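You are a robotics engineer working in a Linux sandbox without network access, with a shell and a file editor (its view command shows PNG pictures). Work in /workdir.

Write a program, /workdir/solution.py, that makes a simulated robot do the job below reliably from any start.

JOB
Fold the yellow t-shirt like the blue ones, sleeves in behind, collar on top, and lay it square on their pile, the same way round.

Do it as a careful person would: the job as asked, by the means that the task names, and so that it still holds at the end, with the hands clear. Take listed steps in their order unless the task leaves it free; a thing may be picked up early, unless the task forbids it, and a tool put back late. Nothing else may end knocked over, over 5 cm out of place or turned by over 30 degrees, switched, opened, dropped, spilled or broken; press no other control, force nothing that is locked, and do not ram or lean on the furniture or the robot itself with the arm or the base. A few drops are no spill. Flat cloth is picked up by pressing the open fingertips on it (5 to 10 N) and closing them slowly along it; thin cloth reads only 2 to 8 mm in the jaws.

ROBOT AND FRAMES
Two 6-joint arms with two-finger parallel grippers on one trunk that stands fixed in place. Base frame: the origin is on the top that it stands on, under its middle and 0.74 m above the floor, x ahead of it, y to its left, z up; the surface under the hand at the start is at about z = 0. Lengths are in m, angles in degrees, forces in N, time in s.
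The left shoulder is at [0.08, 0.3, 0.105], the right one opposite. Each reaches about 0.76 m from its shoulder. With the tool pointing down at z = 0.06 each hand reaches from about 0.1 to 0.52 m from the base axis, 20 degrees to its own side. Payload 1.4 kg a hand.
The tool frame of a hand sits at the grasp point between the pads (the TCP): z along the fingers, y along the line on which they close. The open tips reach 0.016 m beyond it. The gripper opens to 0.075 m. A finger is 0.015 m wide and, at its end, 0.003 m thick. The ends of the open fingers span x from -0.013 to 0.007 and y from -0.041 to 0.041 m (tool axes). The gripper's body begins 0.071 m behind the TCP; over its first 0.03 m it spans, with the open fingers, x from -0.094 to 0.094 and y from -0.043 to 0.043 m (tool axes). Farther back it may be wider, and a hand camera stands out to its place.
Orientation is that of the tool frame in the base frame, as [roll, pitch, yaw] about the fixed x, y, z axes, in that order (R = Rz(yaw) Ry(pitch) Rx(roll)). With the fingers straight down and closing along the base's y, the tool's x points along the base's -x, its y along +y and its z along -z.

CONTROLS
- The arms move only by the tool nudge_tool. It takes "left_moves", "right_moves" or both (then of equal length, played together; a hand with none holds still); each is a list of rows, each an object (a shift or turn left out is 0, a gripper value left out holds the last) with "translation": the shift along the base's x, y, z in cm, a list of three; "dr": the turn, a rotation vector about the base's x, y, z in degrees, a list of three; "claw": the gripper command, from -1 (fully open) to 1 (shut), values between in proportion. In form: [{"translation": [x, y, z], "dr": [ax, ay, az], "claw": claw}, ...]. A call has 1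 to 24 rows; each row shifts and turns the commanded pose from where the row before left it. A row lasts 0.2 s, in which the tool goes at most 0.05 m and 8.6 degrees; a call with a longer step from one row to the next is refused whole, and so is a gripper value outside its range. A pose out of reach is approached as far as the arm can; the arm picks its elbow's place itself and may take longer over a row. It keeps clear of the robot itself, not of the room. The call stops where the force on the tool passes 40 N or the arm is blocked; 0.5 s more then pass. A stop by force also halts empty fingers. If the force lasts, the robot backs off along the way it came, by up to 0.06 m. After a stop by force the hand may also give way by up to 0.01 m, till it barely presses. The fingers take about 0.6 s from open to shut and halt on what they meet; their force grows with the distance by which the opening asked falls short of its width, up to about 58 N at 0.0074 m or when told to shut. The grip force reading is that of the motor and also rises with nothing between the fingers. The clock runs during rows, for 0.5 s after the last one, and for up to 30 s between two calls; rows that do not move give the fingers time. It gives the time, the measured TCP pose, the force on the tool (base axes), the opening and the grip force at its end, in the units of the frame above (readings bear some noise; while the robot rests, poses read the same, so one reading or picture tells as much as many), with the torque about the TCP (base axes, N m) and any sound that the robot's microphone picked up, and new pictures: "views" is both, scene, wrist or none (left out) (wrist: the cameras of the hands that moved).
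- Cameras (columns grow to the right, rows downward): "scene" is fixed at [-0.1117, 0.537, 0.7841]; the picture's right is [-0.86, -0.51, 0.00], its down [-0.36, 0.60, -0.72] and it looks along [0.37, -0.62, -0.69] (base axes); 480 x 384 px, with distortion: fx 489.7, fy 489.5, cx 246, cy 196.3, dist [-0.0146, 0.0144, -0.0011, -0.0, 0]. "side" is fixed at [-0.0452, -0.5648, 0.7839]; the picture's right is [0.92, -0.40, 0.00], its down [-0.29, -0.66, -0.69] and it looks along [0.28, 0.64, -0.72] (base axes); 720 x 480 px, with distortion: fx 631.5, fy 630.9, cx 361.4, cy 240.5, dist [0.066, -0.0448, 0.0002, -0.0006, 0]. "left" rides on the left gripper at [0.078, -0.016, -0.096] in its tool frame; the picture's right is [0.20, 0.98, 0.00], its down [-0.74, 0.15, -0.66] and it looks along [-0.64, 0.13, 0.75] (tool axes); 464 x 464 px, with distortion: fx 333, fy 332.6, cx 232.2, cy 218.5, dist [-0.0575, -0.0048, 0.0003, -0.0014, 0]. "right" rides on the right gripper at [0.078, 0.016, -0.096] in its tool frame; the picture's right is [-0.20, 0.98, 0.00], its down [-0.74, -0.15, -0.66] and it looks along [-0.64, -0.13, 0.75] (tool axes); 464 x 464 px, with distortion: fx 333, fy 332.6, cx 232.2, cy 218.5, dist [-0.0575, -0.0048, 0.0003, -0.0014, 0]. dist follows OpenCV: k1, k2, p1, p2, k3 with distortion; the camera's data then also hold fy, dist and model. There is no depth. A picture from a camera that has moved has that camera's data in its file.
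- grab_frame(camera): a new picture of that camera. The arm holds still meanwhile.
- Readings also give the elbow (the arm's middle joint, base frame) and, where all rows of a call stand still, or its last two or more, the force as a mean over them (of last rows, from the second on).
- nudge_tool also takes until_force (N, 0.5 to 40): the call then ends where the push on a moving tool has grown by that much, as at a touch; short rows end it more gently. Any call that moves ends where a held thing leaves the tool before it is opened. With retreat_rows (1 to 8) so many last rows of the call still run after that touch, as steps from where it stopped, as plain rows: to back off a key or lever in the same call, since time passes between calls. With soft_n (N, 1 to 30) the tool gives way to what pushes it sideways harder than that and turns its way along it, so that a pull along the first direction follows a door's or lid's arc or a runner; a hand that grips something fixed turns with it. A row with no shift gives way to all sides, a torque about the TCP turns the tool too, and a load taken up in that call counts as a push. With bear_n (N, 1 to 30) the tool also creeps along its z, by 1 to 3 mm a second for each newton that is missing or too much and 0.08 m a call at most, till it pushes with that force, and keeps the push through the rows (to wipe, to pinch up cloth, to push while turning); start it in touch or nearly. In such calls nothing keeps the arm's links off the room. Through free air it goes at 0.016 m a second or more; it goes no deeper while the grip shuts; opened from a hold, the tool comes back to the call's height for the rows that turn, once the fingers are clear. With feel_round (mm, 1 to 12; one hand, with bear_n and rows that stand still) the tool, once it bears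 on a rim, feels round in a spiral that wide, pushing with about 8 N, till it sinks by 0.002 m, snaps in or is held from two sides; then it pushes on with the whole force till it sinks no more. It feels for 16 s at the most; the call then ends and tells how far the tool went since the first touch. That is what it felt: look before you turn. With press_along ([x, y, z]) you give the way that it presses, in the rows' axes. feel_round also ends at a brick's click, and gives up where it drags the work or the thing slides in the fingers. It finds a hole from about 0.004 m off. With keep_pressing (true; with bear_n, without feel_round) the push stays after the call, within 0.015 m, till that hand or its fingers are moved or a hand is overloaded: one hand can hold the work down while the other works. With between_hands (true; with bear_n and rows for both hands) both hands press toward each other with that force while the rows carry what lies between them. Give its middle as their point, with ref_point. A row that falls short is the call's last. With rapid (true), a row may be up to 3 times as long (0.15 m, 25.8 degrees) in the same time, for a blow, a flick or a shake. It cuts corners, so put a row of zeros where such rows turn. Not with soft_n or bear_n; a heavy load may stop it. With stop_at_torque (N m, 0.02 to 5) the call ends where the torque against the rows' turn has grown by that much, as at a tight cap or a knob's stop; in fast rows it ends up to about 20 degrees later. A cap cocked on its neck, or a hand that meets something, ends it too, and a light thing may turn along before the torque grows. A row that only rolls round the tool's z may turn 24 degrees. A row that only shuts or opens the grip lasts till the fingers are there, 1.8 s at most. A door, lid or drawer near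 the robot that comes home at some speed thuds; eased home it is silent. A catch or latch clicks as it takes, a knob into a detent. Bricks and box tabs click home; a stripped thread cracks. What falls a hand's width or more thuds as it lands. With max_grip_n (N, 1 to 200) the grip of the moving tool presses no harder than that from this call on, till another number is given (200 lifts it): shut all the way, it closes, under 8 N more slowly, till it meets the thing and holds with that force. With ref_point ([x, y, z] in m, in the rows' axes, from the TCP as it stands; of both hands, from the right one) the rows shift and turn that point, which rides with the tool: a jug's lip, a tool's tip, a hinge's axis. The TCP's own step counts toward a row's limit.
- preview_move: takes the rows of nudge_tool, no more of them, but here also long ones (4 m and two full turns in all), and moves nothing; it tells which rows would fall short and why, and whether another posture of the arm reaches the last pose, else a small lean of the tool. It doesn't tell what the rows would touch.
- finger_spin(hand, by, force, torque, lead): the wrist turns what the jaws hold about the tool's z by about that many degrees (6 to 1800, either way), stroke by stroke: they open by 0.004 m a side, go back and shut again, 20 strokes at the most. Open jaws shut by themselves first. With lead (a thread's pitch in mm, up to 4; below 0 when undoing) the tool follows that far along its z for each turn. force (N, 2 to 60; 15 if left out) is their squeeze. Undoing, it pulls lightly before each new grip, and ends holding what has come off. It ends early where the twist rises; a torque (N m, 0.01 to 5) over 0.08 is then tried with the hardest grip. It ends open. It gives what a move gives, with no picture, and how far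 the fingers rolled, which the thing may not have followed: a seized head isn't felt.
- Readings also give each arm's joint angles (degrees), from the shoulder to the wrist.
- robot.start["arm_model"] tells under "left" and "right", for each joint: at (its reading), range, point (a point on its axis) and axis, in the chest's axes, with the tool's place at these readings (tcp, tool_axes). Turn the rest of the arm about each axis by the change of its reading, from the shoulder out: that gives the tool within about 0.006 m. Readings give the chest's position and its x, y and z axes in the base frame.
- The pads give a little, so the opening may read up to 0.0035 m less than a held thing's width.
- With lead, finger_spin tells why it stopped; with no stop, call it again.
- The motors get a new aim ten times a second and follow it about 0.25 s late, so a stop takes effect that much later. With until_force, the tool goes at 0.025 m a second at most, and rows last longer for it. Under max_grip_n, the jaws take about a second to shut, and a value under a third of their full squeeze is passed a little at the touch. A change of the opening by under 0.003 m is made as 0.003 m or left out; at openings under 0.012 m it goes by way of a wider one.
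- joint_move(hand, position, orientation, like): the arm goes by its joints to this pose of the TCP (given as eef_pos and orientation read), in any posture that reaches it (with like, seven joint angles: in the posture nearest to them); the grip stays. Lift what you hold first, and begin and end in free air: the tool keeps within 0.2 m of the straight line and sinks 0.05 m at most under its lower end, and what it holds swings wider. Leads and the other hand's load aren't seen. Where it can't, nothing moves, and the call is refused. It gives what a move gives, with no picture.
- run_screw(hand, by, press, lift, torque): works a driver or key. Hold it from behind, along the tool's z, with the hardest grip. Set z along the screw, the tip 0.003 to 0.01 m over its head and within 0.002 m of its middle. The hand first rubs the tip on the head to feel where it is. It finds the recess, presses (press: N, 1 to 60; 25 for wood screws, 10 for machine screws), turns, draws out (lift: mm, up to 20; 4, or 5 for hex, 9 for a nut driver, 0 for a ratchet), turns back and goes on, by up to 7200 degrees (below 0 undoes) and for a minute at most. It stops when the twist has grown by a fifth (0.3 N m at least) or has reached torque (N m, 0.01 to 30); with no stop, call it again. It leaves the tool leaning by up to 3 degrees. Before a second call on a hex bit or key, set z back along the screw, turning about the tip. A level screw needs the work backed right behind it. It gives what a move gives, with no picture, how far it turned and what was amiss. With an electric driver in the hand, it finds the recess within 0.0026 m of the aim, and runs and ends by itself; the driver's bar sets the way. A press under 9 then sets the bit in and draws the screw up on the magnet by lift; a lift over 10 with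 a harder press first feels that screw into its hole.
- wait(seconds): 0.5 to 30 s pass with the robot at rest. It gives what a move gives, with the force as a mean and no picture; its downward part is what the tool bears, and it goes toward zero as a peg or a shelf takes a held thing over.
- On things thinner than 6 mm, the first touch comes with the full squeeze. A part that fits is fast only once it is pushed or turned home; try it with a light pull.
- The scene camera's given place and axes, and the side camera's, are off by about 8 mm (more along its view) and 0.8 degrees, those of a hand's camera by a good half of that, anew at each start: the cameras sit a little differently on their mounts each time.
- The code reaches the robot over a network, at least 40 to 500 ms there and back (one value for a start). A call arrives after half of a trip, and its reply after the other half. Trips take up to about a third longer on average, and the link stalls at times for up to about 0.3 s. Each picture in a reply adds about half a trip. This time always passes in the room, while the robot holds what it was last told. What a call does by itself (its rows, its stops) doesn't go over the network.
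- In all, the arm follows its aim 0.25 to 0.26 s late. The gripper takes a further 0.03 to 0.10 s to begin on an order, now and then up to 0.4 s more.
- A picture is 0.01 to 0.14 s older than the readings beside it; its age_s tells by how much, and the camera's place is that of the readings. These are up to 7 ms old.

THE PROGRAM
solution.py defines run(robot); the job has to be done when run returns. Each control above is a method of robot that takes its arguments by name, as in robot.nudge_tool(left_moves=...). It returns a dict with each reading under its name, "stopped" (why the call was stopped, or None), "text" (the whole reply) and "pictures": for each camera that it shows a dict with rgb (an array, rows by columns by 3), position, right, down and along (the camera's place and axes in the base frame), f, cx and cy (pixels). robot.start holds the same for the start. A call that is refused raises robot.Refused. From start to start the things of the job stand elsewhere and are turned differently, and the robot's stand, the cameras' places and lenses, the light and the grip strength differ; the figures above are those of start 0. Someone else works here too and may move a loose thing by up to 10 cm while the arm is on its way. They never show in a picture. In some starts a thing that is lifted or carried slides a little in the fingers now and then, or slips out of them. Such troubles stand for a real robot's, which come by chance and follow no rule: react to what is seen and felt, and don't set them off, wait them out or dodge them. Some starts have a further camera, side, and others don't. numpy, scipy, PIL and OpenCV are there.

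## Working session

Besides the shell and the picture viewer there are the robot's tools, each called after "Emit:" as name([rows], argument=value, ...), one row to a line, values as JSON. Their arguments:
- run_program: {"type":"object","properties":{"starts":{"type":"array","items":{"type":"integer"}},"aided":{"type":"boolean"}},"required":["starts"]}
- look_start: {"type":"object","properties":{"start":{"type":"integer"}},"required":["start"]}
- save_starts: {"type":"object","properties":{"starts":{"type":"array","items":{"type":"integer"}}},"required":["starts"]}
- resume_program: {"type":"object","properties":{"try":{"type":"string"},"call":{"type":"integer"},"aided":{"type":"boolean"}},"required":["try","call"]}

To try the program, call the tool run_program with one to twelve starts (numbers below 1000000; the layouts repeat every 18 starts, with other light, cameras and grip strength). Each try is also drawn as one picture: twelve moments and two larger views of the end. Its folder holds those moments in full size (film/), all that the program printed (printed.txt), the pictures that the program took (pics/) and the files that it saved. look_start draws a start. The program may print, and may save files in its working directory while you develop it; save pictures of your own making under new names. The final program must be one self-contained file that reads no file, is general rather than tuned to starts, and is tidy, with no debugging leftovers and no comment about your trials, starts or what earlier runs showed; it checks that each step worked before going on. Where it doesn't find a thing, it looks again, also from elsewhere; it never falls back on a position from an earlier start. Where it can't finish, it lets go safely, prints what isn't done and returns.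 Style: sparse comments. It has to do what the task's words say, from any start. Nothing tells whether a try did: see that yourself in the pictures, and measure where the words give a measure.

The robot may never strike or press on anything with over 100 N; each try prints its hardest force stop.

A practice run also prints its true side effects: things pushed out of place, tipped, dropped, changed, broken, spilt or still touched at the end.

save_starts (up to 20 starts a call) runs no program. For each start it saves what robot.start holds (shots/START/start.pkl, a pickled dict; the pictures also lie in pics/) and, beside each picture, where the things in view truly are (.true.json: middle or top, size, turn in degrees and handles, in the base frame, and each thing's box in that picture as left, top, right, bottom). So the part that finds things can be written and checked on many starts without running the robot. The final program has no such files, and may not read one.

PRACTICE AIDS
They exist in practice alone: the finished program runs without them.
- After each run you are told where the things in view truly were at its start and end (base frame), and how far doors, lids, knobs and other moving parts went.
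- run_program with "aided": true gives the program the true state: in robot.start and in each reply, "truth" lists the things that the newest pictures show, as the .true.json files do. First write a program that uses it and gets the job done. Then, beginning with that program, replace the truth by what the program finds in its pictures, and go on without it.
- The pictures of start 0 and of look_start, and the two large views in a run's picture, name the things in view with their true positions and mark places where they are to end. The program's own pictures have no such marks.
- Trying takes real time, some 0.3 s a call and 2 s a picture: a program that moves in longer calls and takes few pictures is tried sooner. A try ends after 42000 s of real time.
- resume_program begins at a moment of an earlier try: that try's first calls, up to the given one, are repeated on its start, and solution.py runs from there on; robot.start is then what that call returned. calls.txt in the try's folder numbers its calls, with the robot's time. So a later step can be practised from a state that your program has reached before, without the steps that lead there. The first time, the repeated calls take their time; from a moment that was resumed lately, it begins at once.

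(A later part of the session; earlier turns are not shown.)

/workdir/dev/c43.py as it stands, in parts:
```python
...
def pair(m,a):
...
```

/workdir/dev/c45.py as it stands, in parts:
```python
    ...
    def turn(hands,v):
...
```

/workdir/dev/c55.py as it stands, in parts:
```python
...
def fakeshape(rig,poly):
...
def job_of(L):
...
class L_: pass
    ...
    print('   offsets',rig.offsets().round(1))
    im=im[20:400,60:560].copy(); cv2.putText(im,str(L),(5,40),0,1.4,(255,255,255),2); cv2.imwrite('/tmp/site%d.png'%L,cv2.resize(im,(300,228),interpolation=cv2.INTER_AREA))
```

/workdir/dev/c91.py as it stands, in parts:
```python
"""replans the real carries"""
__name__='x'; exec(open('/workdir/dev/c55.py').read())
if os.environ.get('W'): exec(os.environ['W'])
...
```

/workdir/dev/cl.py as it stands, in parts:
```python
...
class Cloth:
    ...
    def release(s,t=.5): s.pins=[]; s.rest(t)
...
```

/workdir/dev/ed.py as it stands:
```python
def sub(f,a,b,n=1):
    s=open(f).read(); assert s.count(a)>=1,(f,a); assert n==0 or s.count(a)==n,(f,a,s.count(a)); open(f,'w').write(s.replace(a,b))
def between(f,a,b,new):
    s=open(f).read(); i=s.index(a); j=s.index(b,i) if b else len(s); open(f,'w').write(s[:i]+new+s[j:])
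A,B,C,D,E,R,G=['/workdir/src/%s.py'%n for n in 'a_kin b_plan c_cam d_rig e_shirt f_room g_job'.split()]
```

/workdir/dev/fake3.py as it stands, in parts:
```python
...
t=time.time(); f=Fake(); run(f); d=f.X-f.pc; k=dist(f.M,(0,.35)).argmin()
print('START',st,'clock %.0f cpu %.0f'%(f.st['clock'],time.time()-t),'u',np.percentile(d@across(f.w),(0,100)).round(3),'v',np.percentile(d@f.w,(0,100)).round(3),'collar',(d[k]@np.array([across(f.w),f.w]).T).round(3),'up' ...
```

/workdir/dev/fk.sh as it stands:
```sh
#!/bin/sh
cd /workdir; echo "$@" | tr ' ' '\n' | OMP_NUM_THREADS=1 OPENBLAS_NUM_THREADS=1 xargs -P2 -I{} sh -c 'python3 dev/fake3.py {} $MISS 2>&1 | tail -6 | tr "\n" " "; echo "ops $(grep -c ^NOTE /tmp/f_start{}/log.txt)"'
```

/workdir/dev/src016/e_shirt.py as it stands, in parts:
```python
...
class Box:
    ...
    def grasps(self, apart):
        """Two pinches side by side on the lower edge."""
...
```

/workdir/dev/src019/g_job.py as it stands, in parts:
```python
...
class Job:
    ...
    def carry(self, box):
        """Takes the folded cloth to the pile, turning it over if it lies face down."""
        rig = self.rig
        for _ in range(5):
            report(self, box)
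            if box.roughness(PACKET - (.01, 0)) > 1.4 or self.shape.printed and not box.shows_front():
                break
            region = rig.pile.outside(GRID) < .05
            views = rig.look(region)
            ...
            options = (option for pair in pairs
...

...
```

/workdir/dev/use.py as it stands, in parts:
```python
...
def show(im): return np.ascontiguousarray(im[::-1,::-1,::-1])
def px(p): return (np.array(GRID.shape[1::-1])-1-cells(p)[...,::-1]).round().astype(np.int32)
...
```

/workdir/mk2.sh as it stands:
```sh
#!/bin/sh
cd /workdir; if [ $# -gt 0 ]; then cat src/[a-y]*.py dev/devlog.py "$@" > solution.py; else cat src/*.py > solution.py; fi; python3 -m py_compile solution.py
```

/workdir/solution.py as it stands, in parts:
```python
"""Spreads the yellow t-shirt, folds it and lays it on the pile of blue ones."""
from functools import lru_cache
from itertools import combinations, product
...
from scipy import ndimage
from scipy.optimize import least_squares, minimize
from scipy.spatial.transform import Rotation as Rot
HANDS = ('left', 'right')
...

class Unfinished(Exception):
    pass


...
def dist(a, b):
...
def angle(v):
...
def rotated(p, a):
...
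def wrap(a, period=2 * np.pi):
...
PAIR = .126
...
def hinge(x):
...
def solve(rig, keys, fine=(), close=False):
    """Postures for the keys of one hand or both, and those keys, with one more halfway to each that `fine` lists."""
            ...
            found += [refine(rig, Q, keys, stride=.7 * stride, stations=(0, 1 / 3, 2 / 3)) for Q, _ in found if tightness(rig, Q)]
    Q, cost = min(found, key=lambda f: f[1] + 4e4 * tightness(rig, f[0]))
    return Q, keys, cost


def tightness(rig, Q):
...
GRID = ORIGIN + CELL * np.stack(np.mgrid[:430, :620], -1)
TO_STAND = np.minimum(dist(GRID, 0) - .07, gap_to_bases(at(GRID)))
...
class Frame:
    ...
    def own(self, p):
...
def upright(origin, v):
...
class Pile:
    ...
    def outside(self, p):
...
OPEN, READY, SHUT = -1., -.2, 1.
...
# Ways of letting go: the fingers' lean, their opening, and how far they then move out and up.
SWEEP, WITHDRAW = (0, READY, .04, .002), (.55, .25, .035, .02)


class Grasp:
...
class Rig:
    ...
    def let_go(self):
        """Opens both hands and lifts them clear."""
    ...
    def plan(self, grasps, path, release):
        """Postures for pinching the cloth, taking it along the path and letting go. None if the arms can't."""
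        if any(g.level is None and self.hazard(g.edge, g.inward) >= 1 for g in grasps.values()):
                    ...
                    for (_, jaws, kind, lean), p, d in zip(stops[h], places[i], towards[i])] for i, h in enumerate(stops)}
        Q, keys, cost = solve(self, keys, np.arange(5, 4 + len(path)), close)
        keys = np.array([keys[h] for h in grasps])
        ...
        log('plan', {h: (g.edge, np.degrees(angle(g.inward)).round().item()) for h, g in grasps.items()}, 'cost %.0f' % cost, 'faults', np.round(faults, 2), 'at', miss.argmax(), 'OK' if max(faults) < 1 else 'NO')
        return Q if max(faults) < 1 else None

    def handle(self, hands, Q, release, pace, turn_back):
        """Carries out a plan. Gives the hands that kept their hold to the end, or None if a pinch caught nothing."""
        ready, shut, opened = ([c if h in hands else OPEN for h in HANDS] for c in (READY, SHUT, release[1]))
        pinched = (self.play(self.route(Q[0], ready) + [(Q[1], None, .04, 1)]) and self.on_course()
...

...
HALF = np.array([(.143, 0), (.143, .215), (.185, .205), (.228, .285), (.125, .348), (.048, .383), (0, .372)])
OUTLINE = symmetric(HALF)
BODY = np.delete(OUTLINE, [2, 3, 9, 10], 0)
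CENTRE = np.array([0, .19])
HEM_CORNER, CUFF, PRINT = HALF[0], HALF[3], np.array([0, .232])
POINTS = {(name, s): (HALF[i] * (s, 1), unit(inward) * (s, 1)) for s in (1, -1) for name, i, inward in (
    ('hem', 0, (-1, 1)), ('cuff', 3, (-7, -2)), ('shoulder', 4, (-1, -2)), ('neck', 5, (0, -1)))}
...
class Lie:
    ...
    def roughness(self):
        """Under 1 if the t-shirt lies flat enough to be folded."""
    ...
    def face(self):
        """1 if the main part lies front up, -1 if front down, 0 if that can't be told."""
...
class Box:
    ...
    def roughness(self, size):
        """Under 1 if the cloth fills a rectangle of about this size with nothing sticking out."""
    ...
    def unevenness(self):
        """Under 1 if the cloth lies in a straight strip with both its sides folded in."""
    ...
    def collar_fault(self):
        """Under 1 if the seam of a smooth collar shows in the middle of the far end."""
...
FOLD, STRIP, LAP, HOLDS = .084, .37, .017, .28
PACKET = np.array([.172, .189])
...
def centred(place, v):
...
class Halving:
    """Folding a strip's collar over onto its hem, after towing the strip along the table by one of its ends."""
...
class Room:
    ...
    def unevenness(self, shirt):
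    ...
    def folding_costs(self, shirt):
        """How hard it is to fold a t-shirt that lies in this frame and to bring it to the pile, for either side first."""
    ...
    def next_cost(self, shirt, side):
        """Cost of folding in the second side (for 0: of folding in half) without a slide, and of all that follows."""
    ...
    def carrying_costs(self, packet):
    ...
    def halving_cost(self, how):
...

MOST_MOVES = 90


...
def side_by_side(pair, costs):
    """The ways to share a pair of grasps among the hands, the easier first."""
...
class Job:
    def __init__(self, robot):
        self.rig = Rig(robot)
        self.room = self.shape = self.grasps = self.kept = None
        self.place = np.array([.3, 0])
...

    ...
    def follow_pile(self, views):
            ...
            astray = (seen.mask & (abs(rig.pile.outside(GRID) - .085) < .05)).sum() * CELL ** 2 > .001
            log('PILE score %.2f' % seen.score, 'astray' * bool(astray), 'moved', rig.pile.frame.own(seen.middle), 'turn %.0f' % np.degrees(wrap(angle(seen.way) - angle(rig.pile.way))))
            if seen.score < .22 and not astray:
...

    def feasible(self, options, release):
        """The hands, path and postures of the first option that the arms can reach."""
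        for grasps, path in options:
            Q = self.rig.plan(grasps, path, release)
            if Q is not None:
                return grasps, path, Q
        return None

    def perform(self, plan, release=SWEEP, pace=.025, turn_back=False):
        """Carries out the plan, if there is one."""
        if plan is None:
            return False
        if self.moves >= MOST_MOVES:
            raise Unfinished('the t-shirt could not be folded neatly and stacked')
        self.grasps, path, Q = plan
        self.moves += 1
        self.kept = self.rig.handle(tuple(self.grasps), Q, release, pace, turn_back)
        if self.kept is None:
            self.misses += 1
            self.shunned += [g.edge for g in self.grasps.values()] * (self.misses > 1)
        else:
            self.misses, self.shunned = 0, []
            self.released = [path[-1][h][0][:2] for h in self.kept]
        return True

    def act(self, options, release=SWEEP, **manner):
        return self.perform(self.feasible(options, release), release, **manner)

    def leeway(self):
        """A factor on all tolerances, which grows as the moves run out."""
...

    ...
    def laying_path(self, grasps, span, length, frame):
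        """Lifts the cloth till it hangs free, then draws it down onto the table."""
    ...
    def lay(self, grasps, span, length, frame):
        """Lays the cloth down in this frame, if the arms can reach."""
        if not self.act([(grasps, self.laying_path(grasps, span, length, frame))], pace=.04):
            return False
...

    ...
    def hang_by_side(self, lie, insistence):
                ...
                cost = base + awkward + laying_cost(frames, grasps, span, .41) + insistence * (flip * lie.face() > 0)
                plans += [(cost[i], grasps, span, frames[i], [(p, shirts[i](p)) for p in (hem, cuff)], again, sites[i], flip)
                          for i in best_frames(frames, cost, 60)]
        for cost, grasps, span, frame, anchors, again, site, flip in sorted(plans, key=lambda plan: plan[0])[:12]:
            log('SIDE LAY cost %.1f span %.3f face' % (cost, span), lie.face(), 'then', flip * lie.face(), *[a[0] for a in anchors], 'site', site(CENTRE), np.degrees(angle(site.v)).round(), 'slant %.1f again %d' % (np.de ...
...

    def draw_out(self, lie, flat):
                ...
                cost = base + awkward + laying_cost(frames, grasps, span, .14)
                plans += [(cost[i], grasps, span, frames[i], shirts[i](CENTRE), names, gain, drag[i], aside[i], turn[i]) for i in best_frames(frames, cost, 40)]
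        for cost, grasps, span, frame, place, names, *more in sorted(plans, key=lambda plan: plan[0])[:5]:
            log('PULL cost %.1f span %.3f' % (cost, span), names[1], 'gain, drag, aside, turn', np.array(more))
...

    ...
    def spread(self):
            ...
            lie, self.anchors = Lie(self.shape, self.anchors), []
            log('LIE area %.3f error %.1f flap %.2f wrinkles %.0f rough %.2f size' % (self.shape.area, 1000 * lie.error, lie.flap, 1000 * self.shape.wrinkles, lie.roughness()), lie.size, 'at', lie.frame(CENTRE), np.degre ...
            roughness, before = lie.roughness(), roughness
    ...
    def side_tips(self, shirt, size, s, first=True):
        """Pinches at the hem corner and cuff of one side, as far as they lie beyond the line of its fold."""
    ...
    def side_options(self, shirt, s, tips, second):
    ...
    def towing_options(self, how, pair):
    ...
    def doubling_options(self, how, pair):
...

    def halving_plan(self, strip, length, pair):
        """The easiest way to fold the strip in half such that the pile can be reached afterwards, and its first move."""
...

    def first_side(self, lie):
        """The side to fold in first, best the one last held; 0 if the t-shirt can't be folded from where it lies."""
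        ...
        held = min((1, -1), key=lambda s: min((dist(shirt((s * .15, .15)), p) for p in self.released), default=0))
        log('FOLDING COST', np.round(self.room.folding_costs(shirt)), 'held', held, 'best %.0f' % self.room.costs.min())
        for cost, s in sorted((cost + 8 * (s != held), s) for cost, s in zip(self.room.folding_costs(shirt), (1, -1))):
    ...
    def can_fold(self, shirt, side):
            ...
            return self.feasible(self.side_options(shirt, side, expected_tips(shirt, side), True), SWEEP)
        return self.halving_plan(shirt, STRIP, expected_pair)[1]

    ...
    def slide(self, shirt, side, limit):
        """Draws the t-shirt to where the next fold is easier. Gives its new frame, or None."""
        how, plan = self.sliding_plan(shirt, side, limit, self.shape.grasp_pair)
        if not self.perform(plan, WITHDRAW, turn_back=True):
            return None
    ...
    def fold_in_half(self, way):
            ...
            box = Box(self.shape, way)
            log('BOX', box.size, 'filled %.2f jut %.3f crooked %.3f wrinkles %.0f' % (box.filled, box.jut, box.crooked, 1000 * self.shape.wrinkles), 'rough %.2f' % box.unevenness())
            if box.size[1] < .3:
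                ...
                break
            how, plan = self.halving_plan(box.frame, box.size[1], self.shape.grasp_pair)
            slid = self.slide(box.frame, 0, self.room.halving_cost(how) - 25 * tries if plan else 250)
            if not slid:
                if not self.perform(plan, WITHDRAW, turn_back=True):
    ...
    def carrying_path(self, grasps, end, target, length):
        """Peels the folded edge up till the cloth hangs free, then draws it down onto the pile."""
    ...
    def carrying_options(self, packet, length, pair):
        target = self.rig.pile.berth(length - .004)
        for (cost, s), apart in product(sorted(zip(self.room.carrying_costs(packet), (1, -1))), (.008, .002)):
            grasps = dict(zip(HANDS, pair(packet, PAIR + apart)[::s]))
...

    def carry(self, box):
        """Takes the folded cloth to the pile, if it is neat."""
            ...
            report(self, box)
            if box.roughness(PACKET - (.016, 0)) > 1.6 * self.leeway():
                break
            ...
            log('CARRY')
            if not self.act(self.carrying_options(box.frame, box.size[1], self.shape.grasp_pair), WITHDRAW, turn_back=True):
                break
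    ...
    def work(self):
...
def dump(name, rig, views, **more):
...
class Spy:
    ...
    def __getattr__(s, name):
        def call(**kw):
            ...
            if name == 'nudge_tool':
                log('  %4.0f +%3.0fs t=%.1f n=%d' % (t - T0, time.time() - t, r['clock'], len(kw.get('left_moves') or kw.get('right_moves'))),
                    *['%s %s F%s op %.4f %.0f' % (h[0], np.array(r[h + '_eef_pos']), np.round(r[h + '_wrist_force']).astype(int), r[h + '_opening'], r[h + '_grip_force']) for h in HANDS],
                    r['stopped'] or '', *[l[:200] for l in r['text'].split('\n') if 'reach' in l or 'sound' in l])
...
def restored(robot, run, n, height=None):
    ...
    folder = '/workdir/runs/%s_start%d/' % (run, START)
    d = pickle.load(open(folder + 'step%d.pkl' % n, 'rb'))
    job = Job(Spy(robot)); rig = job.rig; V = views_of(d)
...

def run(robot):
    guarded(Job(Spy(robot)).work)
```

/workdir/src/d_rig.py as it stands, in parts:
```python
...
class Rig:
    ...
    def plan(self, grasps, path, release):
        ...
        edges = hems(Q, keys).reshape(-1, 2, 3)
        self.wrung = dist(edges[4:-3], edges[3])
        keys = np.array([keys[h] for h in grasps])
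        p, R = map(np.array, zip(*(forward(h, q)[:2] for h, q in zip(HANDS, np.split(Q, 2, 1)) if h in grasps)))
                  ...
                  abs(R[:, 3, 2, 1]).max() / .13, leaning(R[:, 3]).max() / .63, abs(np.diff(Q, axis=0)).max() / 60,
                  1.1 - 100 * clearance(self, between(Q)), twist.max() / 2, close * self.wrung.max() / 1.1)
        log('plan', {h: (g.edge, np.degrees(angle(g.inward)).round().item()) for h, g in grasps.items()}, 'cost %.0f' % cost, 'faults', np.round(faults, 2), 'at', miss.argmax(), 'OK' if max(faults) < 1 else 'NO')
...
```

```bash
cd /workdir; cat > /tmp/e2.py <<'EOF'
exec(open('/workdir/dev/ed.py').read())
import re
for f in (A,B,C,D,E,R,G):
    s=open(f).read(); s=re.sub(r'(?m)^ +(log|note|report)\(.*\n','',s); open(f,'w').write(s)
sub(A,"from functools import lru_cache","import time\nfrom collections import namedtuple\nfrom functools import lru_cache")
sub(A,"least_squares, minimize","least_squares")
sub(A,"class Unfinished(Exception):\n    pass",'class Unfinished(Exception):\n    """The job can\'t be finished."""')
sub(E,"HEM_CORNER, CUFF, PRINT = HALF[0], HALF[3], np.array([0, .232])\n","")
sub(E,"CENTRE = np.array([0, .19])","CENTRE, PRINT = np.array([0, .19]), np.array([0, .232])")
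sub(D,"(.55, .25, .035, .02)\n","(.55, .25, .035, .02)\nPlan = namedtuple('Plan', 'grasps path release postures wring')\n")
sub(D,'"""Postures for pinching the cloth, taking it along the path and letting go. None if the arms can\'t."""','"""The plan for pinching the cloth, taking it along the path and letting go. None if the arms can\'t."""')
sub(D,"        self.wrung = dist(edges[4:-3], edges[3])\n","        wrung = close * dist(edges[4:-3], edges[3])\n")
sub(D,"close * self.wrung.max() / 1.1)","wrung.max() / 1.1)")
sub(D,"        return Q if max(faults) < 1 else None","        return Plan(grasps, path, release, Q, np.sqrt((wrung ** 2).mean(0)).max()) if max(faults) < 1 else None")
sub(D,"Q, keys, cost = solve(self, keys, np.arange","Q, keys = solve(self, keys, np.arange")
sub(B,"""    Q, cost = min(found, key=lambda f: f[1] + 4e4 * tightness(rig, f[0]))
    return Q, keys, cost""","""    return min(found, key=lambda f: f[1] + 4e4 * tightness(rig, f[0]))[0], keys""")
sub(D,"def handle(self, hands, Q, release, pace, turn_back):","def handle(self, plan, pace, turn_back):")
sub(D,"        ready, shut, opened = ([c if h in hands else OPEN for h in HANDS] for c in (READY, SHUT, release[1]))",
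"        hands, Q = tuple(plan.grasps), plan.postures\n        ready, shut, opened = ([c if h in hands else OPEN for h in HANDS] for c in (READY, SHUT, plan.release[1]))")
sub(G,"MOST_MOVES = 90\n","MOST_MOVES, MOST_SECONDS = 90, 39000\n")
sub(G,"        self.rig = Rig(robot)\n        self.room = self.shape = self.grasps = self.kept = None","        self.rig, self.deadline = Rig(robot), time.monotonic() + MOST_SECONDS\n        self.room = self.shape = self.kept = None")
between(G,"    def feasible(self","    def leeway",'''    def feasible(self, options, release):
        """The plan of the first option that the arms reach without wringing the cloth, else the gentlest, else None."""
        plans = []
        for plan in filter(None, (self.rig.plan(*option, release) for option in options)):
            plans.append(plan)
            if plan.wring < .2:
                break
        return min(plans, key=lambda plan: plan.wring, default=None)

    def perform(self, plan, pace=.025, turn_back=False):
        """Carries out the plan, if there is one."""
        if not plan:
            return False
        if self.moves >= MOST_MOVES or time.monotonic() > self.deadline:
            raise Unfinished('the t-shirt was not folded neatly and stacked in time')
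        self.moves += 1
        self.kept = self.rig.handle(plan, pace, turn_back)
        if self.kept is None:
            self.misses += 1
            self.shunned += [g.edge for g in plan.grasps.values()] * (self.misses > 1)
        else:
            self.misses, self.shunned = 0, []
            self.released = [plan.path[-1][h][0][:2] for h in self.kept]
        return True

''')
sub(G,"if not self.act([(grasps, self.laying_path(grasps, span, length, frame))], pace=.04):","if not self.perform(self.rig.plan(grasps, self.laying_path(grasps, span, length, frame), SWEEP), pace=.04):")
sub(G,"self.perform(plan, WITHDRAW, turn_back=True)","self.perform(plan, turn_back=True)",2)
sub(G,"            if not self.act(self.carrying_options(box.frame, box.size[1], self.shape.grasp_pair), WITHDRAW, turn_back=True):",
"            plan = self.feasible(self.carrying_options(box.frame, box.size[1], self.shape.grasp_pair), WITHDRAW)\n            if not self.perform(plan, turn_back=True):")
sub(G,"[(p, shirts[i](p)) for p in (hem, cuff)], again, sites[i], flip)","[(p, shirts[i](p)) for p in (hem, cuff)], again)")
sub(G,"anchors, again, site, flip in","anchors, again in")
sub(G,", shirts[i](CENTRE), names, gain, drag[i], aside[i], turn[i]) for i in",", shirts[i](CENTRE)) for i in")
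sub(G,"frame, place, names, *more in","frame, place in")
between(G,"    def halving_plan(self","    def first_side",'''    def halving_plan(self, strip, length, pair, haste=0):
        """The easiest way to fold the strip in half and reach the pile afterwards: its cost, the way and its first move."""
        ways = [Halving(strip, length, shift) for shift in Halving.SHIFTS]
        costs, best = [self.room.halving_cost(how) + haste * bool(how.shift) for how in ways], (np.inf, None, None)
        for cost, how in sorted(zip(costs, ways), key=lambda option: option[0])[:6]:
            if cost >= best[0]:
                break
            carry = self.feasible(self.carrying_options(how.packet, PACKET[1], expected_pair), WITHDRAW)
            cost += 180 * hinge(carry.wring - .15) if carry else np.inf
            plan = cost < best[0] and self.feasible(self.doubling_options(how, expected_pair if how.shift else pair), WITHDRAW)
            if plan and how.shift:
                plan = self.feasible(self.towing_options(how, pair), WITHDRAW)
            if plan:
                best = cost, how, plan
        return best

''')
sub(G,"return self.halving_plan(shirt, STRIP, expected_pair)[1]","return self.halving_plan(shirt, STRIP, expected_pair)[2]")
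sub(G,"""            how, plan = self.halving_plan(box.frame, box.size[1], self.shape.grasp_pair)
            slid = self.slide(box.frame, 0, self.room.halving_cost(how) - 25 * tries if plan else 250)
""","""            cost, how, plan = self.halving_plan(box.frame, box.size[1], self.shape.grasp_pair, 15 * tries)
            slid = self.slide(box.frame, 0, cost - 25 * tries if plan else 250)
""")
between(G,"        for (cost, s), apart in product(sorted(zip(self.room.carrying_costs","    def carry(self",'''        for grasps in side_by_side(pair(packet, PAIR), self.room.carrying_costs(packet)):
            yield grasps, self.carrying_path(grasps, packet, target, length)

''')
sub(G,"PACKET - (.016, 0)","PACKET - (.01, 0)")
sub(G,"""                self.moves += 1
                if self.moves > MOST_MOVES - 10:
                    raise Unfinished(why)
""","""                self.moves += 1
                if self.moves > MOST_MOVES - 10 or time.monotonic() > self.deadline - MOST_SECONDS / 10:
                    raise Unfinished(why) from None
""")
open('/workdir/src/z_run.py','w').write('''

def run(robot):
    job = Job(robot)
    try:
        job.work()
    except (Unfinished, robot.Refused) as why:
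        job.rig.let_go()
        print('Not done:', why)
''')
EOF
python3 /tmp/e2.py; ./mk2.sh; python3 -m pyflakes solution.py 2>&1 | head; awk 'length>120' solution.py | wc -l; awk 'length>130' solution.py | wc -l; grep -n "log(\|note(\|report(" solution.py; cat dev/fake3.py | head -80; cat dev/ops.py
```

```text
python3.13: No module named pyflakes
29
4
650:    shade = np.log(g + b)
660:    data = np.array([(*k.pt[::-1], np.radians(k.angle), np.log(k.size)) for k in points]).reshape(-1, 4)
754:        r, g, b = np.moveaxis(np.log(blur(image, .6) + 4), -1, 0)
"""Stand-in with an origami cloth, to catch crashes and bad plans before a slow try."""
import sys,os,pickle,json,time,glob,numpy as np
st=int(sys.argv[1]); os.makedirs(f'/tmp/f_start{st}',exist_ok=True); os.chdir(f'/tmp/f_start{st}')
for f in glob.glob('*'): os.remove(f)
exec(compile(open('/workdir/solution.py').read(),'/workdir/solution.py','exec'))
L=st%18; FAULT=float(sys.argv[2]) if len(sys.argv)>2 else 0
def truth(s):
    T={}
    for c in ('side','scene'):
        for t in json.load(open(f'/workdir/shots/{s}/pics/000_{c}.true.json'))['things']: T[(t['name'],tuple(t['centre']))]=t
    return list(T.values())
class Fake:
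    class Refused(Exception): pass
    def __init__(s):
        s.start=pickle.load(open(f'/workdir/shots/{L}/start.pkl','rb')); s.st=dict(s.start); s.T=truth(L)
        s.rng=rng=np.random.default_rng(st); n=blur(rng.normal(size=GRID.shape[:2]),2.5)*.8
        table=(GRID[...,0]<.64)&(abs(GRID[...,1])<.42)
        for f in glob.glob('/workdir/runs/01[23]*/step0.pkl'):
            if int(f.split('start')[1].split('/')[0].split('_')[0])%18==L: table=depth_in(np.unpackbits(pickle.load(open(f,'rb'))['table'])[:table.size].reshape(table.shape)>0)>-.01
        s.tex=np.clip(np.array([200,150,95.])*np.exp(n)[...,None],0,255).astype(np.uint8); s.tex[~table]=(120,115,110)
        p=max([t for t in s.T if 'blue' in t['name']],key=lambda t:t['centre'][2]); s.w=w=heading(np.radians(p['yaw']+90)); s.pc=np.array(p['centre'][:2]); d=GRID-s.pc
        s.top=0*s.tex; s.top[(abs(d@w)<.092)&(abs(d@across(w))<.082)]=(90,115,160); s.top[(abs(dist(d,w*.09)-.05)<.004)&(d@w<.092)]=(50,65,100)
        s.y=dict(next(t for t in s.T if 'yellow' in t['name']))
        s.M=GRID[fill(OUTLINE-CENTRE+SHEET)]-SHEET+CENTRE; s.X=np.array(s.y['centre'][:2])+rotated((s.M-CENTRE)*.5,rng.uniform(0,7)); s.up=0*s.M[:,0]-1; s.z=0*s.up; s.onpile=False
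        s.pose={h:forward(h,np.delete(s.start[h+'_joint angles'],2))[:2] for h in HANDS}; s.p0=dict(s.pose); s.claw={h:-1 for h in HANDS}; s.trail=[]; s.held={}
        s.start=s.reply(list(s.start['pictures']))
    def reply(s,cams):
        r=dict(s.st,stopped=None,text='',pictures={},truth=[s.y])
        for h in HANDS:
            p,R=s.pose[h]; r[h+'_joint angles']=np.insert(inverse(h,p,R),2,0).tolist(); r[h+'_eef_pos']=p.tolist(); r[h+'_opening']=max(.003*(h in s.held),(1-s.claw[h])*.0375)
        if not cams: return r
        tex=s.tex.copy(); top=s.top.copy(); o=np.argsort(s.z,kind='stable'); col=np.where(((abs(s.M-PRINT)<(.033,.01)).all(1)&(s.up>0))[:,None],(200,60,45),(190,145,42)); col[(abs(dist(s.M,(0,.372))-.052)<.002)&(s.up>0)]=(140,105,30); col=col[o]
        for a,b in product((0,1),(0,1)):
            i=np.floor(cells(s.X[o])).astype(int)+(a,b); i=i.clip(0,(429,619)); tex[i[:,0],i[:,1]]=col; k=s.top[i[:,0],i[:,1]].any(-1)|s.onpile; top[i[k,0],i[k,1]]=col[k]
        for c in cams:
            pic=dict(s.st['pictures'][c],dist=np.zeros(5))
            if c in HANDS:
                (p,R),(p0,R0)=s.pose[c],s.p0[c]; pic['position']=p+R@R0.T@(np.array(pic['position'])-p0)
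                for k in ('right','down','along'): pic[k]=R@R0.T@pic[k]
            v,u=np.indices(pic['rgb'].shape[:2]); d=np.stack([(u-pic['cx'])/pic['f'],(v-pic['cy'])/pic['fy'],0*u+1],-1)@np.array([pic[k] for k in('right','down','along')])
            im=[]
            for t,z in ((tex,0.002),(top,.04)):
                P=cells(pic['position']-d*(pic['position'][2]-z)/np.minimum(d[...,2:],-.01)).astype(np.float32); im.append(cv2.remap(t,P[...,1],P[...,0],int(z<.01)))
            pic['rgb']=np.where(im[1].any(-1,keepdims=True),im[1],im[0]); r['pictures'][c]=pic
        return r
    def tip(s,h): return s.pose[h][0]+s.pose[h][1]@TIP
    def preview_move(s,**kw): return dict(text='every row is in reach')
    def joint_move(s,**kw): return s.reply([])
    def wait(s,**kw): return s.reply([])
    def nudge_tool(s,views='none',**kw):
        n=len(kw.get('left_moves') or kw['right_moves']); assert n<=24; worst=1; wq=0
        for i in range(n):
            for h in HANDS:
                if h+'_moves' not in kw: continue
                r=kw[h+'_moves'][i]; d=np.array(r['translation'])/100; w=np.array(r['dr']); assert dist(d,0)<=.05 and dist(w,0)<=8.6
                p,R=s.pose[h]; s.pose[h]=p+d,Rot.from_rotvec(w,degrees=True).as_matrix()@R
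                if r['claw']>.97>=s.claw[h]:
                    e=dist(s.X,s.tip(h)[:2])
                    if e.min()<.015 and s.rng.random()>FAULT:
                        k=np.nonzero(e<e.min()+.003)[0]; s.held[h]=k[s.z[k].argmax()],s.tip(h)[:2],s.pose[h][1][:2,1]
                if s.onpile and r['claw']<-.9 and max(s.tip(h)[2],(p+R@TIP)[2])<.052 and dist(s.tip(h)[:2],s.pc)<.08:
                    s.X=s.tip(h)[:2]+rotated(s.X-(p+R@TIP)[:2],wrap(angle(s.pose[h][1][:2,1])-angle(R[:2,1])))
                s.claw[h]=r['claw']
            q=np.concatenate([inverse(h,*s.pose[h]) for h in HANDS]); c=clearance(type('R',(),{'offsets':staticmethod(lambda:0),'shift':staticmethod(lambda h:0)}),q); wq=(i,n,q.round().astype(int),list(s.held)) if c<worst else wq; worst=min(worst,c)
            if s.held:
                s.trail.append(np.mean([s.tip(h) for h in s.held],0))
                if all(s.claw[h]<=.9 for h in s.held): s.dropped(np.array(s.trail)); s.trail=[]; s.held={}
        if worst<.003: print('FAKE tight',round(s.st['clock']),worst.round(3),*wq)
        s.st['clock']+=.2*n+.9
        return s.reply(HANDS if views!='none' else [])
    def dropped(s,T):
        hs=list(s.held); K=[s.held[h][0] for h in hs]; P=np.array([s.tip(h)[:2] for h in hs]); P0=np.array([s.held[h][1] for h in hs])
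        if T[:,2].max()<.085 and s.onpile: s.X=s.X+(P-P0).mean(0); return
        if dist(P,P0).max()<.02 and T[:,2].max()<.08: return
        if len(hs)==2 and (T[:,2].max()<.066 or dist(*P)>.2 and T[:,2].max()<.23 and (P-P0).mean(0)@(P0.mean(0)-s.X.mean(0))>0):
            s.X=P.mean(0)+rotated(s.X-P0.mean(0),wrap(angle(P[1]-P[0])-angle(P0[1]-P0[0]))); return
        V=unit(T[np.nonzero(T[:,2]>T[-1,2]+.06)[0][-1] if T[:,2].max()>T[-1,2]+.06 else 0,:2]-P.mean(0))
        if len(hs)==2 and dist(*P)<.16 and .215<T[:,2].max()<.31:
            l0,l1=unit(P0[1]-P0[0]),unit(P[1]-P[0]); c0=np.sign(across(l0)@(s.X.mean(0)-P0.mean(0))); c1=np.sign(across(l1)@V); d=s.X-P0.mean(0)
            s.X=P.mean(0)+rotated(np.outer(d@l0,l1)+np.outer(d@across(l0)*c0+.002,across(l1)*c1),s.rng.normal()*.04); s.onpile=dist(P.mean(0),s.pc)<.14
import sys,re
run=sys.argv[1]
for s in sys.argv[2:]:
    L=open(f'/workdir/runs/{run}_start{s}/log.txt').read().split('NOTE ')[1:]; out=[]
    for b in L:
        o=[b.split()[0]+':']
        for l in b.split('\n'):
            w=l.replace('[',' ').replace(']',' ').split()
            if not w: continue
            if w[0]=='LIE': o.append('a%s r%s%s'%(w[2][2:],w[10][:3],{'-1':'','0':'?','1':'^'}[w[-1]]))
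            elif w[0]=='BOX': o.append('B%s'%w[-1])
            elif w[0]=='PACKET': o.append('P%s/%s r%s%s'%(w[3][2:],w[4][2:],w[w.index('rough')+1],' mis'+w[w.index('mis')+1] if 'mis' in w else ''))
            elif w[0] in('SIDE','PULL','PAIR','TIPS','MIDDLE','TOW','HALF','CARRY','MISSED','LOST') and 'BY' not in w or l.startswith('FOLD SIDE'):
                t=w[0]+({'hem':'h','cuf':'s'}[l.split("('")[1][:3]] if w[0]=='PULL' else '')
                if o[-1]!=t: o.append(t)
            elif w[0]=='LAY' and float(w[2])>0: o[-1]+='2'
            elif w[0]=='BY' and 'CARRY' in ' '.join(o): o.append(w[1])
            elif w[0]=='FOLDING': o.append('fc%.0f/%.0f'%(float(w[2]),float(w[3])))
            elif w[0]=='UNTIDY': o.append('X' if 'practice' not in l else '')
            elif l.startswith('ON PILE'): o.append('NEAT')
        n=sum(l.endswith('NO') for l in b.split('\n'))
        out.append(' '.join(o)+(' no%d'%n if n else ''))
    print('==',s,'L%d'%(int(s)%18),' |'.join(out))
```

```bash
cd /workdir; cat > dev/tail.py <<'EOF'


import os, pickle, sys
LOG, T0 = open('log.txt', 'w', buffering=1), time.time()
np.set_printoptions(suppress=True, linewidth=190, precision=3)
MOST_SECONDS = CUTOFF


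def log(*a):
    print(*a, file=LOG)


def after(cls, name):
    def hook(g):
        f = getattr(cls, name)

        def call(self, *a, **kw):
            r = f(self, *a, **kw)
            try:
                g(self, r, *a)
            except Exception as e:
                log('hook', name, repr(e))
            return r
        setattr(cls, name, call)
    return hook


def callers():
    f, out = sys._getframe(), []
    while f:
        out.append(f.f_code.co_name)
        f = f.f_back
    return out


@after(Job, 'observe')
def _(job, r, *a):
    job.count = getattr(job, 'count', -1) + 1
    rig, views = job.rig, job.shape.views
    log('NOTE', job.count, 'views', len(views), 'hidden', job.shape.hidden.sum(), 'cpu %.0f' % time.process_time(), 'moves', job.moves, 'pile', rig.pile.middle, rig.pile.way)
    vs = [dict(v.__dict__, rgb=cv2.imencode('.png', v.rgb)[1], open=np.packbits(v.open)) for v in views]
    pickle.dump(dict(views=vs, truth=None, errors=rig.errors, table=np.packbits(rig.table), commanded=rig.commanded, pile=(rig.pile.middle, rig.pile.way),
                     anchors=job.anchors, released=job.released, centre=job.shape.middle, clutter=np.packbits(rig.clutter), all=None,
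                     grasps=getattr(rig, 'last', None)), open('step%d.pkl' % job.count, 'wb'))
    global JOB
    JOB = job


@after(Lie, '__init__')
def _(lie, r, shape, *a):
    log('LIE area %.3f error %.1f flap %.2f wrinkles %.0f rough %.2f size' % (shape.area, 1000 * lie.error, lie.flap, 1000 * shape.wrinkles, lie.roughness()), lie.size,
        'at', lie.frame(CENTRE), np.degrees(angle(lie.frame.v)).round(), 'face', lie.face())


@after(Box, '__init__')
def _(box, r, *a):
    pile = JOB.rig.pile
    log('BOX', box.size, 'filled %.2f jut %.3f crooked %.3f' % (box.filled, box.jut, box.crooked), 'uneven %.2f rough %.2f' % (box.unevenness(), box.roughness(PACKET)),
        *(['INSPECT', pile.frame.own(box.middle), 'turn %.0f' % np.degrees(wrap(angle(box.way) - angle(pile.way))), 'out %.3f' % pile.outside(box.shape.rim).max(),
           'collar %.2f' % box.collar_fault()] if 'inspect' in callers() else []))


@after(Rig, 'plan')
def _(rig, plan, grasps, *a):
    log('plan', {h: (g.edge, np.degrees(angle(g.inward)).round().item()) for h, g in grasps.items()}, 'wring %.2f OK' % plan.wring if plan else 'NO')


@after(Rig, 'handle')
def _(rig, kept, plan, *a):
    rig.last = {h: (g.edge, g.inward) for h, g in plan.grasps.items()}
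    who = next(n for n in callers() if n.startswith(('hang_', 'draw_', 'slide', 'fold_', 'carry')))
    log('OP', who, len(plan.grasps), 'wring %.2f' % plan.wring, 'MISSED' if kept is None else '' if len(kept) == len(plan.grasps) else 'LOST', rig.last)


@after(Job, 'halving_plan')
def _(job, r, *a):
    log('HALVING', r[1] and '%.2f cost %.0f table %.0f' % (r[1].shift, r[0], job.room.halving_cost(r[1])))


@after(Job, 'first_side')
def _(job, r, lie):
    log('FOLDING', np.round(job.room.folding_costs(lie.frame)), 'best %.0f' % job.room.costs.min(), 'side', r)


@after(Untidy, '__init__')
def _(e, r, *a):
    log('UNTIDY', *a)


class Spy:
    def __init__(s, robot):
        s.robot, s.start, s.Refused = robot, robot.start, robot.Refused

    def __getattr__(s, name):
        def call(**kw):
            t = time.time()
            r = getattr(s.robot, name)(**kw)
            if name == 'nudge_tool':
                log('  %4.0f +%3.0fs t=%.1f n=%d' % (t - T0, time.time() - t, r['clock'], len(kw['left_moves'])),
                    *['%s %s F%s op %.4f %.0f' % (h[0], np.array(r[h + '_eef_pos']), np.round(r[h + '_wrist_force']).astype(int), r[h + '_opening'], r[h + '_grip_force']) for h in HANDS],
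                    r['stopped'] or '', *[l[:200] for l in r['text'].split('\n') if 'reach' in l or 'sound' in l])
            return r
        return call


plain = run


def run(robot):
    plain(Spy(robot))
    log('END')
EOF
cat > mk3.sh <<'EOF'
#!/bin/sh
# final program + logging tail with a shorter real-time cutoff ($1 seconds)
cd /workdir; (cat src/*.py; sed "s/CUTOFF/$1/" dev/tail.py) > solution.py; python3 -m py_compile solution.py
EOF
chmod +x mk3.sh; ./mk3.sh 3000
cat > dev/ops2.py <<'EOF'
import sys,re,glob
for f in sys.argv[1:]:
  for p in sorted(glob.glob(f if '/' in f else f'/workdir/runs/{f}_start*/log.txt')):
    s=int(p.split('start')[1].split('/')[0]); out=[]; T=open(p).read()
    for b in T.split('NOTE ')[1:]:
        o=[b.split()[0]+':']
        for l in b.split('\n'):
            w=l.replace('[',' ').replace(']',' ').split()
            if not w: continue
            if w[0]=='LIE': o.append('a%s r%s%s'%(w[2][2:],w[10][:3],{'-1':'','0':'?','1':'^'}[w[-1]]))
            elif w[0]=='BOX':
                L=float(w[2]); t='B%.0fx%.0f %s'%(1000*float(w[1]),1000*L,w[10] if L>.3 else w[12])+(' INSPECT '+' '.join(w[14:]) if 'INSPECT' in w else '')
                if o[-1]!=t: o.append(t)
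            elif w[0]=='OP': o.append(w[1].replace('hang_by_','').replace('fold_','').upper()+w[2]*(w[1]=='hang_by_tips')+(' w'+w[4][1:] if w[4]!='0.00' else '')+(' '+w[5] if w[5] in('MISSED','LOST') else ''))
            elif w[0]=='FOLDING': o.append('fc%.0f/%.0f(%s)s%s'%(float(w[1]),float(w[2]),w[4],w[6]))
            elif w[0]=='HALVING' and not any(x.startswith('fc') or x.startswith('a') for x in o): o.append('h'+('-' if w[1]=='None' else w[1]+'/'+w[3]))
            elif w[0]=='UNTIDY': o.append('X')
            elif w[0] in('END','hook'): o.append(l)
        n=sum(l.endswith('NO') for l in b.split('\n'))
        out.append(' '.join(o)+(' no%d'%n if n else ''))
    print('==',s,'L%d'%(s%18),'cpu',(re.findall(r'cpu (\d+)',T) or '?')[-1],' |'.join(out))
EOF
tail -15 dev/fake3.py; cat > dev/c84.py <<'EOF'
"""Plan-only test of the whole folding from the best sites (perturbed)."""
__name__='x'; exec(open('/workdir/dev/c55.py').read())
p0=Rig.plan; N=[0,0]
def plan(*a):
    r=p0(*a); N[r is None]+=1; return r
Rig.plan=plan
def poly(F,sides): return [F((np.clip(p[0],-FOLD+.012 if -1 in sides else -1,FOLD-.012 if 1 in sides else 1),p[1])) for p in OUTLINE]
for L in map(int,sys.argv[1:]):
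    t=time.time(); job=job_of(L); rig,room=job.rig,job.room; job.deadline=np.inf; rig.handle=lambda plan,*a:tuple(plan.grasps)
    out=['L%d min %.0f n<+20 %d n<+40 %d %.0fs'%(L,room.costs.min(),(room.costs<room.costs.min()+20).sum(),(room.costs<room.costs.min()+40).sum(),time.time()-t)]
    im=np.full((*GRID.shape[:2],3),40,np.uint8); im[rig.table]=(70,95,130); im[TO_STAND<0]=0; im[rig.clutter]=(0,120,0); im[rig.pile.outside(GRID)<0]=(160,110,70); im=show(im[...,::-1]); P=rig.pile
    cv2.arrowedLine(im,tuple(px(P.middle).tolist()),tuple(px(P.middle+.08*P.way).tolist()),(255,255,255),3)
    rng=np.random.default_rng(L); F0=room.sites[room.costs.argmin()]
    for n in range(int(os.environ.get('N',3))):
        t=time.time(); N[:]=0,0; F=centred(F0(CENTRE)+rng.normal(size=2)*.02*(n>0),rotated(F0.v,rng.normal()*.15*(n>0)))
        def draw(F,sides,col):
            job.shape=fakeshape(rig,poly(F,sides))
            if n==0: cv2.polylines(im,[px(np.array(poly(F,sides)))],True,col,2)
        draw(F,(),(0,220,255)); lie=L_(); lie.frame=F; lie.size=np.ones(2); c=np.min(room.folding_costs(F)); s=job.first_side(lie); o='%.0f '%c
        if s:
            draw(F,(s,),(0,220,255))
            for tries in range(3):
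                tips=job.side_tips(F,lie.size,-s); plan=job.feasible(job.side_options(F,-s,tips,True),SWEEP); G=job.slide(F,-s,room.next_cost(F,-s)-25*tries if plan else 250)
                if not G: break
                o+='slide%.0f '%(100*dist(G(CENTRE),F(CENTRE))); F=G; draw(F,(s,),(0,255,0))
            o+='side2 ' if plan else 'NO SIDE2 '
            if plan:
                for tries in range(6):
                    job.shape=fakeshape(rig,poly(F,(1,-1))); cost,how,plan=job.halving_plan(F,STRIP,job.shape.grasp_pair,15*tries); G=job.slide(F,0,cost-25*tries if plan else 250)
                    if G: o+='slide%.0f '%(100*dist(G(CENTRE),F(CENTRE))); F=G; draw(F,(1,-1),(255,255,255))
                    elif plan and how.shift: o+='tow%.2f '%how.shift; F=upright(F((0,how.shift)),F.v)
                    else: break
                o+='half %.0f/%.0f w%.2f'%(cost,room.halving_cost(how),plan.wring) if plan else 'NO HALF'
                if plan:
                    c=job.feasible(job.carrying_options(how.packet,PACKET[1],expected_pair),WITHDRAW); o+=' carry w%.2f'%c.wring
                if plan and n==0: cv2.polylines(im,[px(np.array([how.packet(p) for p in ((-.08,0),(.08,0),(.08,.19),(-.08,.19))]))],True,(0,0,255),2)
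        else: o+='NO FIRST'
        out.append(o+' (%d ok %d no %.0fs)'%(*N,time.time()-t))
    print(' | '.join(out),flush=True)
    im=im[20:400,60:560].copy(); cv2.putText(im,str(L),(5,40),0,1.4,(255,255,255),2); cv2.imwrite('/tmp/site%d.png'%L,cv2.resize(im,(300,228),interpolation=cv2.INTER_AREA))
EOF
export OMP_NUM_THREADS=1 OPENBLAS_NUM_THREADS=1; (N=1 timeout 550 python3 dev/c84.py 0 3 12 1 > /tmp/o1 2>&1 &); N=1 timeout 550 python3 dev/c84.py 2 11 7 6 ; cat /tmp/o1
```

```text
        elif T[:,2].max()<.21:
            if len(hs)==2:
                m=(P+P0)/2; n=across(unit(m[1]-m[0])) if dist(*m)>.2 else unit((P0-P).sum(0)); n=n*np.sign(n@(P0-P).sum(0))
            else: n=unit(P0[0]-P[0])
            e=(s.X-(P+P0).mean(0)/2)@n; k=e>0; s.X=s.X-2*np.outer(e*k,n); s.up[k]*=-1; s.z[k]=2*s.z.max()+1-s.z[k]
        elif len(hs)==1:
            d=s.M-s.M[K[0]]; a=wrap(angle(d)-angle(CENTRE-s.M[K[0]])); r=dist(d,0); b=np.arcsin(np.sin(a*7))*.13
            s.X=P[0]+np.outer(r*np.cos(b),V)+np.outer(r*np.sin(b),across(V)); s.up=0*r-1; s.z=0*r; s.onpile=False
        else:
            A,B=s.M[K]; l=unit(B-A); U=unit(P[1]-P[0]); W=across(U)*np.sign(across(U)@V); d=s.M-(A+B)/2; b=d@across(l)
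            s.X=P.mean(0)+np.outer(d@l,U)+np.outer(abs(b),W); s.up=np.sign(b)*np.sign(across(U)@V); s.z=np.sign(b)*s.rng.choice((1,-1))+1.; s.onpile=False
            if abs(dist(A,B)-dist(*P))>.03: print('FAKE span',dist(A,B).round(3),dist(*P).round(3))
    def grab_frame(s,camera): return s.reply([camera])
t=time.time(); f=Fake(); run(f); d=f.X-f.pc; k=dist(f.M,(0,.35)).argmin()
print('START',st,'clock %.0f cpu %.0f'%(f.st['clock'],time.time()-t),'u',np.percentile(d@across(f.w),(0,100)).round(3),'v',np.percentile(d@f.w,(0,100)).round(3),'collar',(d[k]@np.array([across(f.w),f.w]).T).round(3),'up',f.up[k],'top',f.z[k]==f.z.max())
L2 min 116 n<+20 195 n<+40 1012 67s | 96 slide4 side2 tow-0.18 half 50/37 w0.12 carry w0.22 (13 ok 0 no 63s)
L11 min 115 n<+20 226 n<+40 662 68s | 103 slide8 side2 tow-0.25 half 50/50 w0.11 carry w0.15 (13 ok 1 no 57s)
L7 min 77 n<+20 70 n<+40 699 49s | 62 side2 tow0.11 half 10/10 w0.08 carry w0.12 (9 ok 0 no 32s)
L6 min 42 n<+20 75 n<+40 480 50s | 31 side2 tow-0.21 half 13/13 w0.07 carry w0.15 (9 ok 0 no 34s)
L0 min 147 n<+20 72 n<+40 328 68s | 132 side2 slide13 half 33/33 w0.14 carry w0.09 (12 ok 0 no 60s)
L3 min 92 n<+20 118 n<+40 549 67s | 70 side2 tow-0.18 half 14/14 w0.13 carry w0.10 (10 ok 0 no 50s)
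L12 min 118 n<+20 211 n<+40 900 73s | 100 side2 tow0.11 half 35/35 w0.15 carry w0.14 (10 ok 0 no 68s)
```

```bash
cd /workdir; cat /tmp/o1 | tail -1; ./mk3.sh 420; timeout 560 dev/fk.sh 22 31 27 32; python3 dev/ops2.py '/tmp/f_start22/log.txt' '/tmp/f_start31/log.txt' '/tmp/f_start27/log.txt' '/tmp/f_start32/log.txt'
```

```text
L12 min 118 n<+20 211 n<+40 900 73s | 100 side2 tow0.11 half 35/35 w0.15 carry w0.14 (10 ok 0 no 68s)
START 31 clock 267 cpu 195 u [-0.104  0.088] v [-0.086  0.121] collar [-0.004  0.086] up 1.0 top True ops 8
START 22 clock 313 cpu 304 u [-0.086  0.104] v [-0.096  0.121] collar [0.01  0.084] up 1.0 top True ops 11
FAKE tight 182 0.001 12 17 [69 40 47 67 93 62 -5 10 99 70 74 41] [] START 32 clock 251 cpu 114 u [-0.101  0.102] v [-0.099  0.125] collar [0.009 0.085] up 1.0 top True ops 8
START 27 clock 632 cpu 288 u [-0.089  0.107] v [-0.098  0.119] collar [0.008 0.081] up 1.0 top True ops 25
== 22 L4 cpu 268 0: a031 r9.6? TIPS1 |1: a036 r9.0? TIPS2 |2: a075 r6.4? SIDE |3: a118 r0.5^ SIDE |4: a117 r0.7 fc219/100(79)s-1 SIDE no1 |5: SLIDE |6: SIDE |7: B181x374 0.76 h-0.11/46 IN_HALF w.11 |8: B178x368 0.65 h0.00/29 IN_HALF w.11 |9: B176x197 0.43 CARRY w.08 |10: B183x195 0.72 INSPECT 0.008 0.003 turn -2 out 0.011 collar 0.36 END
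== 31 L13 cpu 161 0: a031 r9.6? TIPS1 |1: a035 r9.2? TIPS2 |2: a081 r6.1? SIDE no1 |3: a119 r0.3 fc89/89(61)s1 SIDE |4: SIDE |5: B183x375 0.82 h0.00/18 IN_HALF w.03 |6: B178x195 0.47 CARRY w.03 |7: B183x196 0.56 INSPECT 0.009 0.008 turn -5 out 0.017 collar 0.33 END
== 27 L9 cpu 286 0: a031 r9.6? TIPS1 |1: a035 r9.1? TIPS2 |2: a090 r5.4^ SIDE |3: a119 r0.7 fc70/73(68)s-1 SIDE |4: X |5: a118 r0.7 fc82/82(68)s1 SIDE |6: SIDE |7: X |8: a092 r4.0? SIDE |9: a120 r0.5 fc74/75(68)s-1 SIDE |10: X |11: a119 r0.5 fc107/97(68)s-1 SIDE no1 |12: X |13: a118 r0.7 fc263/224(68)s0 DRAW_OUT |14: a118 r0.6 fc183/116(68)s-1 SIDE |15: X |16: a116 r0.7 fc592/371(68)s0 PAIR |17: a090 r3.1? SIDE |18: a120 r0.2^ SIDE no5 |19: a118 r0.7 fc108/108(68)s1 SIDE |20: SIDE |21: B183x373 0.83 h0.00/154 h0.00/22 SLIDE no1 |22: B181x368 0.75 h0.00/22 IN_HALF w.13 |23: B181x199 0.40 CARRY w.09 |24: B184x200 0.55 INSPECT 0.001 0.003 turn -2 out 0.011 collar 0.34 END
== 32 L14 cpu 114 0: a031 r9.6? TIPS1 |1: a037 r8.9? TIPS2 |2: a079 r6.4? SIDE no1 |3: a119 r0.5 fc29/29(18)s1 SIDE |4: SIDE |5: B181x373 0.76 h0.00/33 IN_HALF w.08 |6: B178x196 0.46 CARRY w.20 no1 |7: B177x200 0.92 INSPECT 0.002 0.003 turn 2 out 0.018 collar 0.38 END
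```

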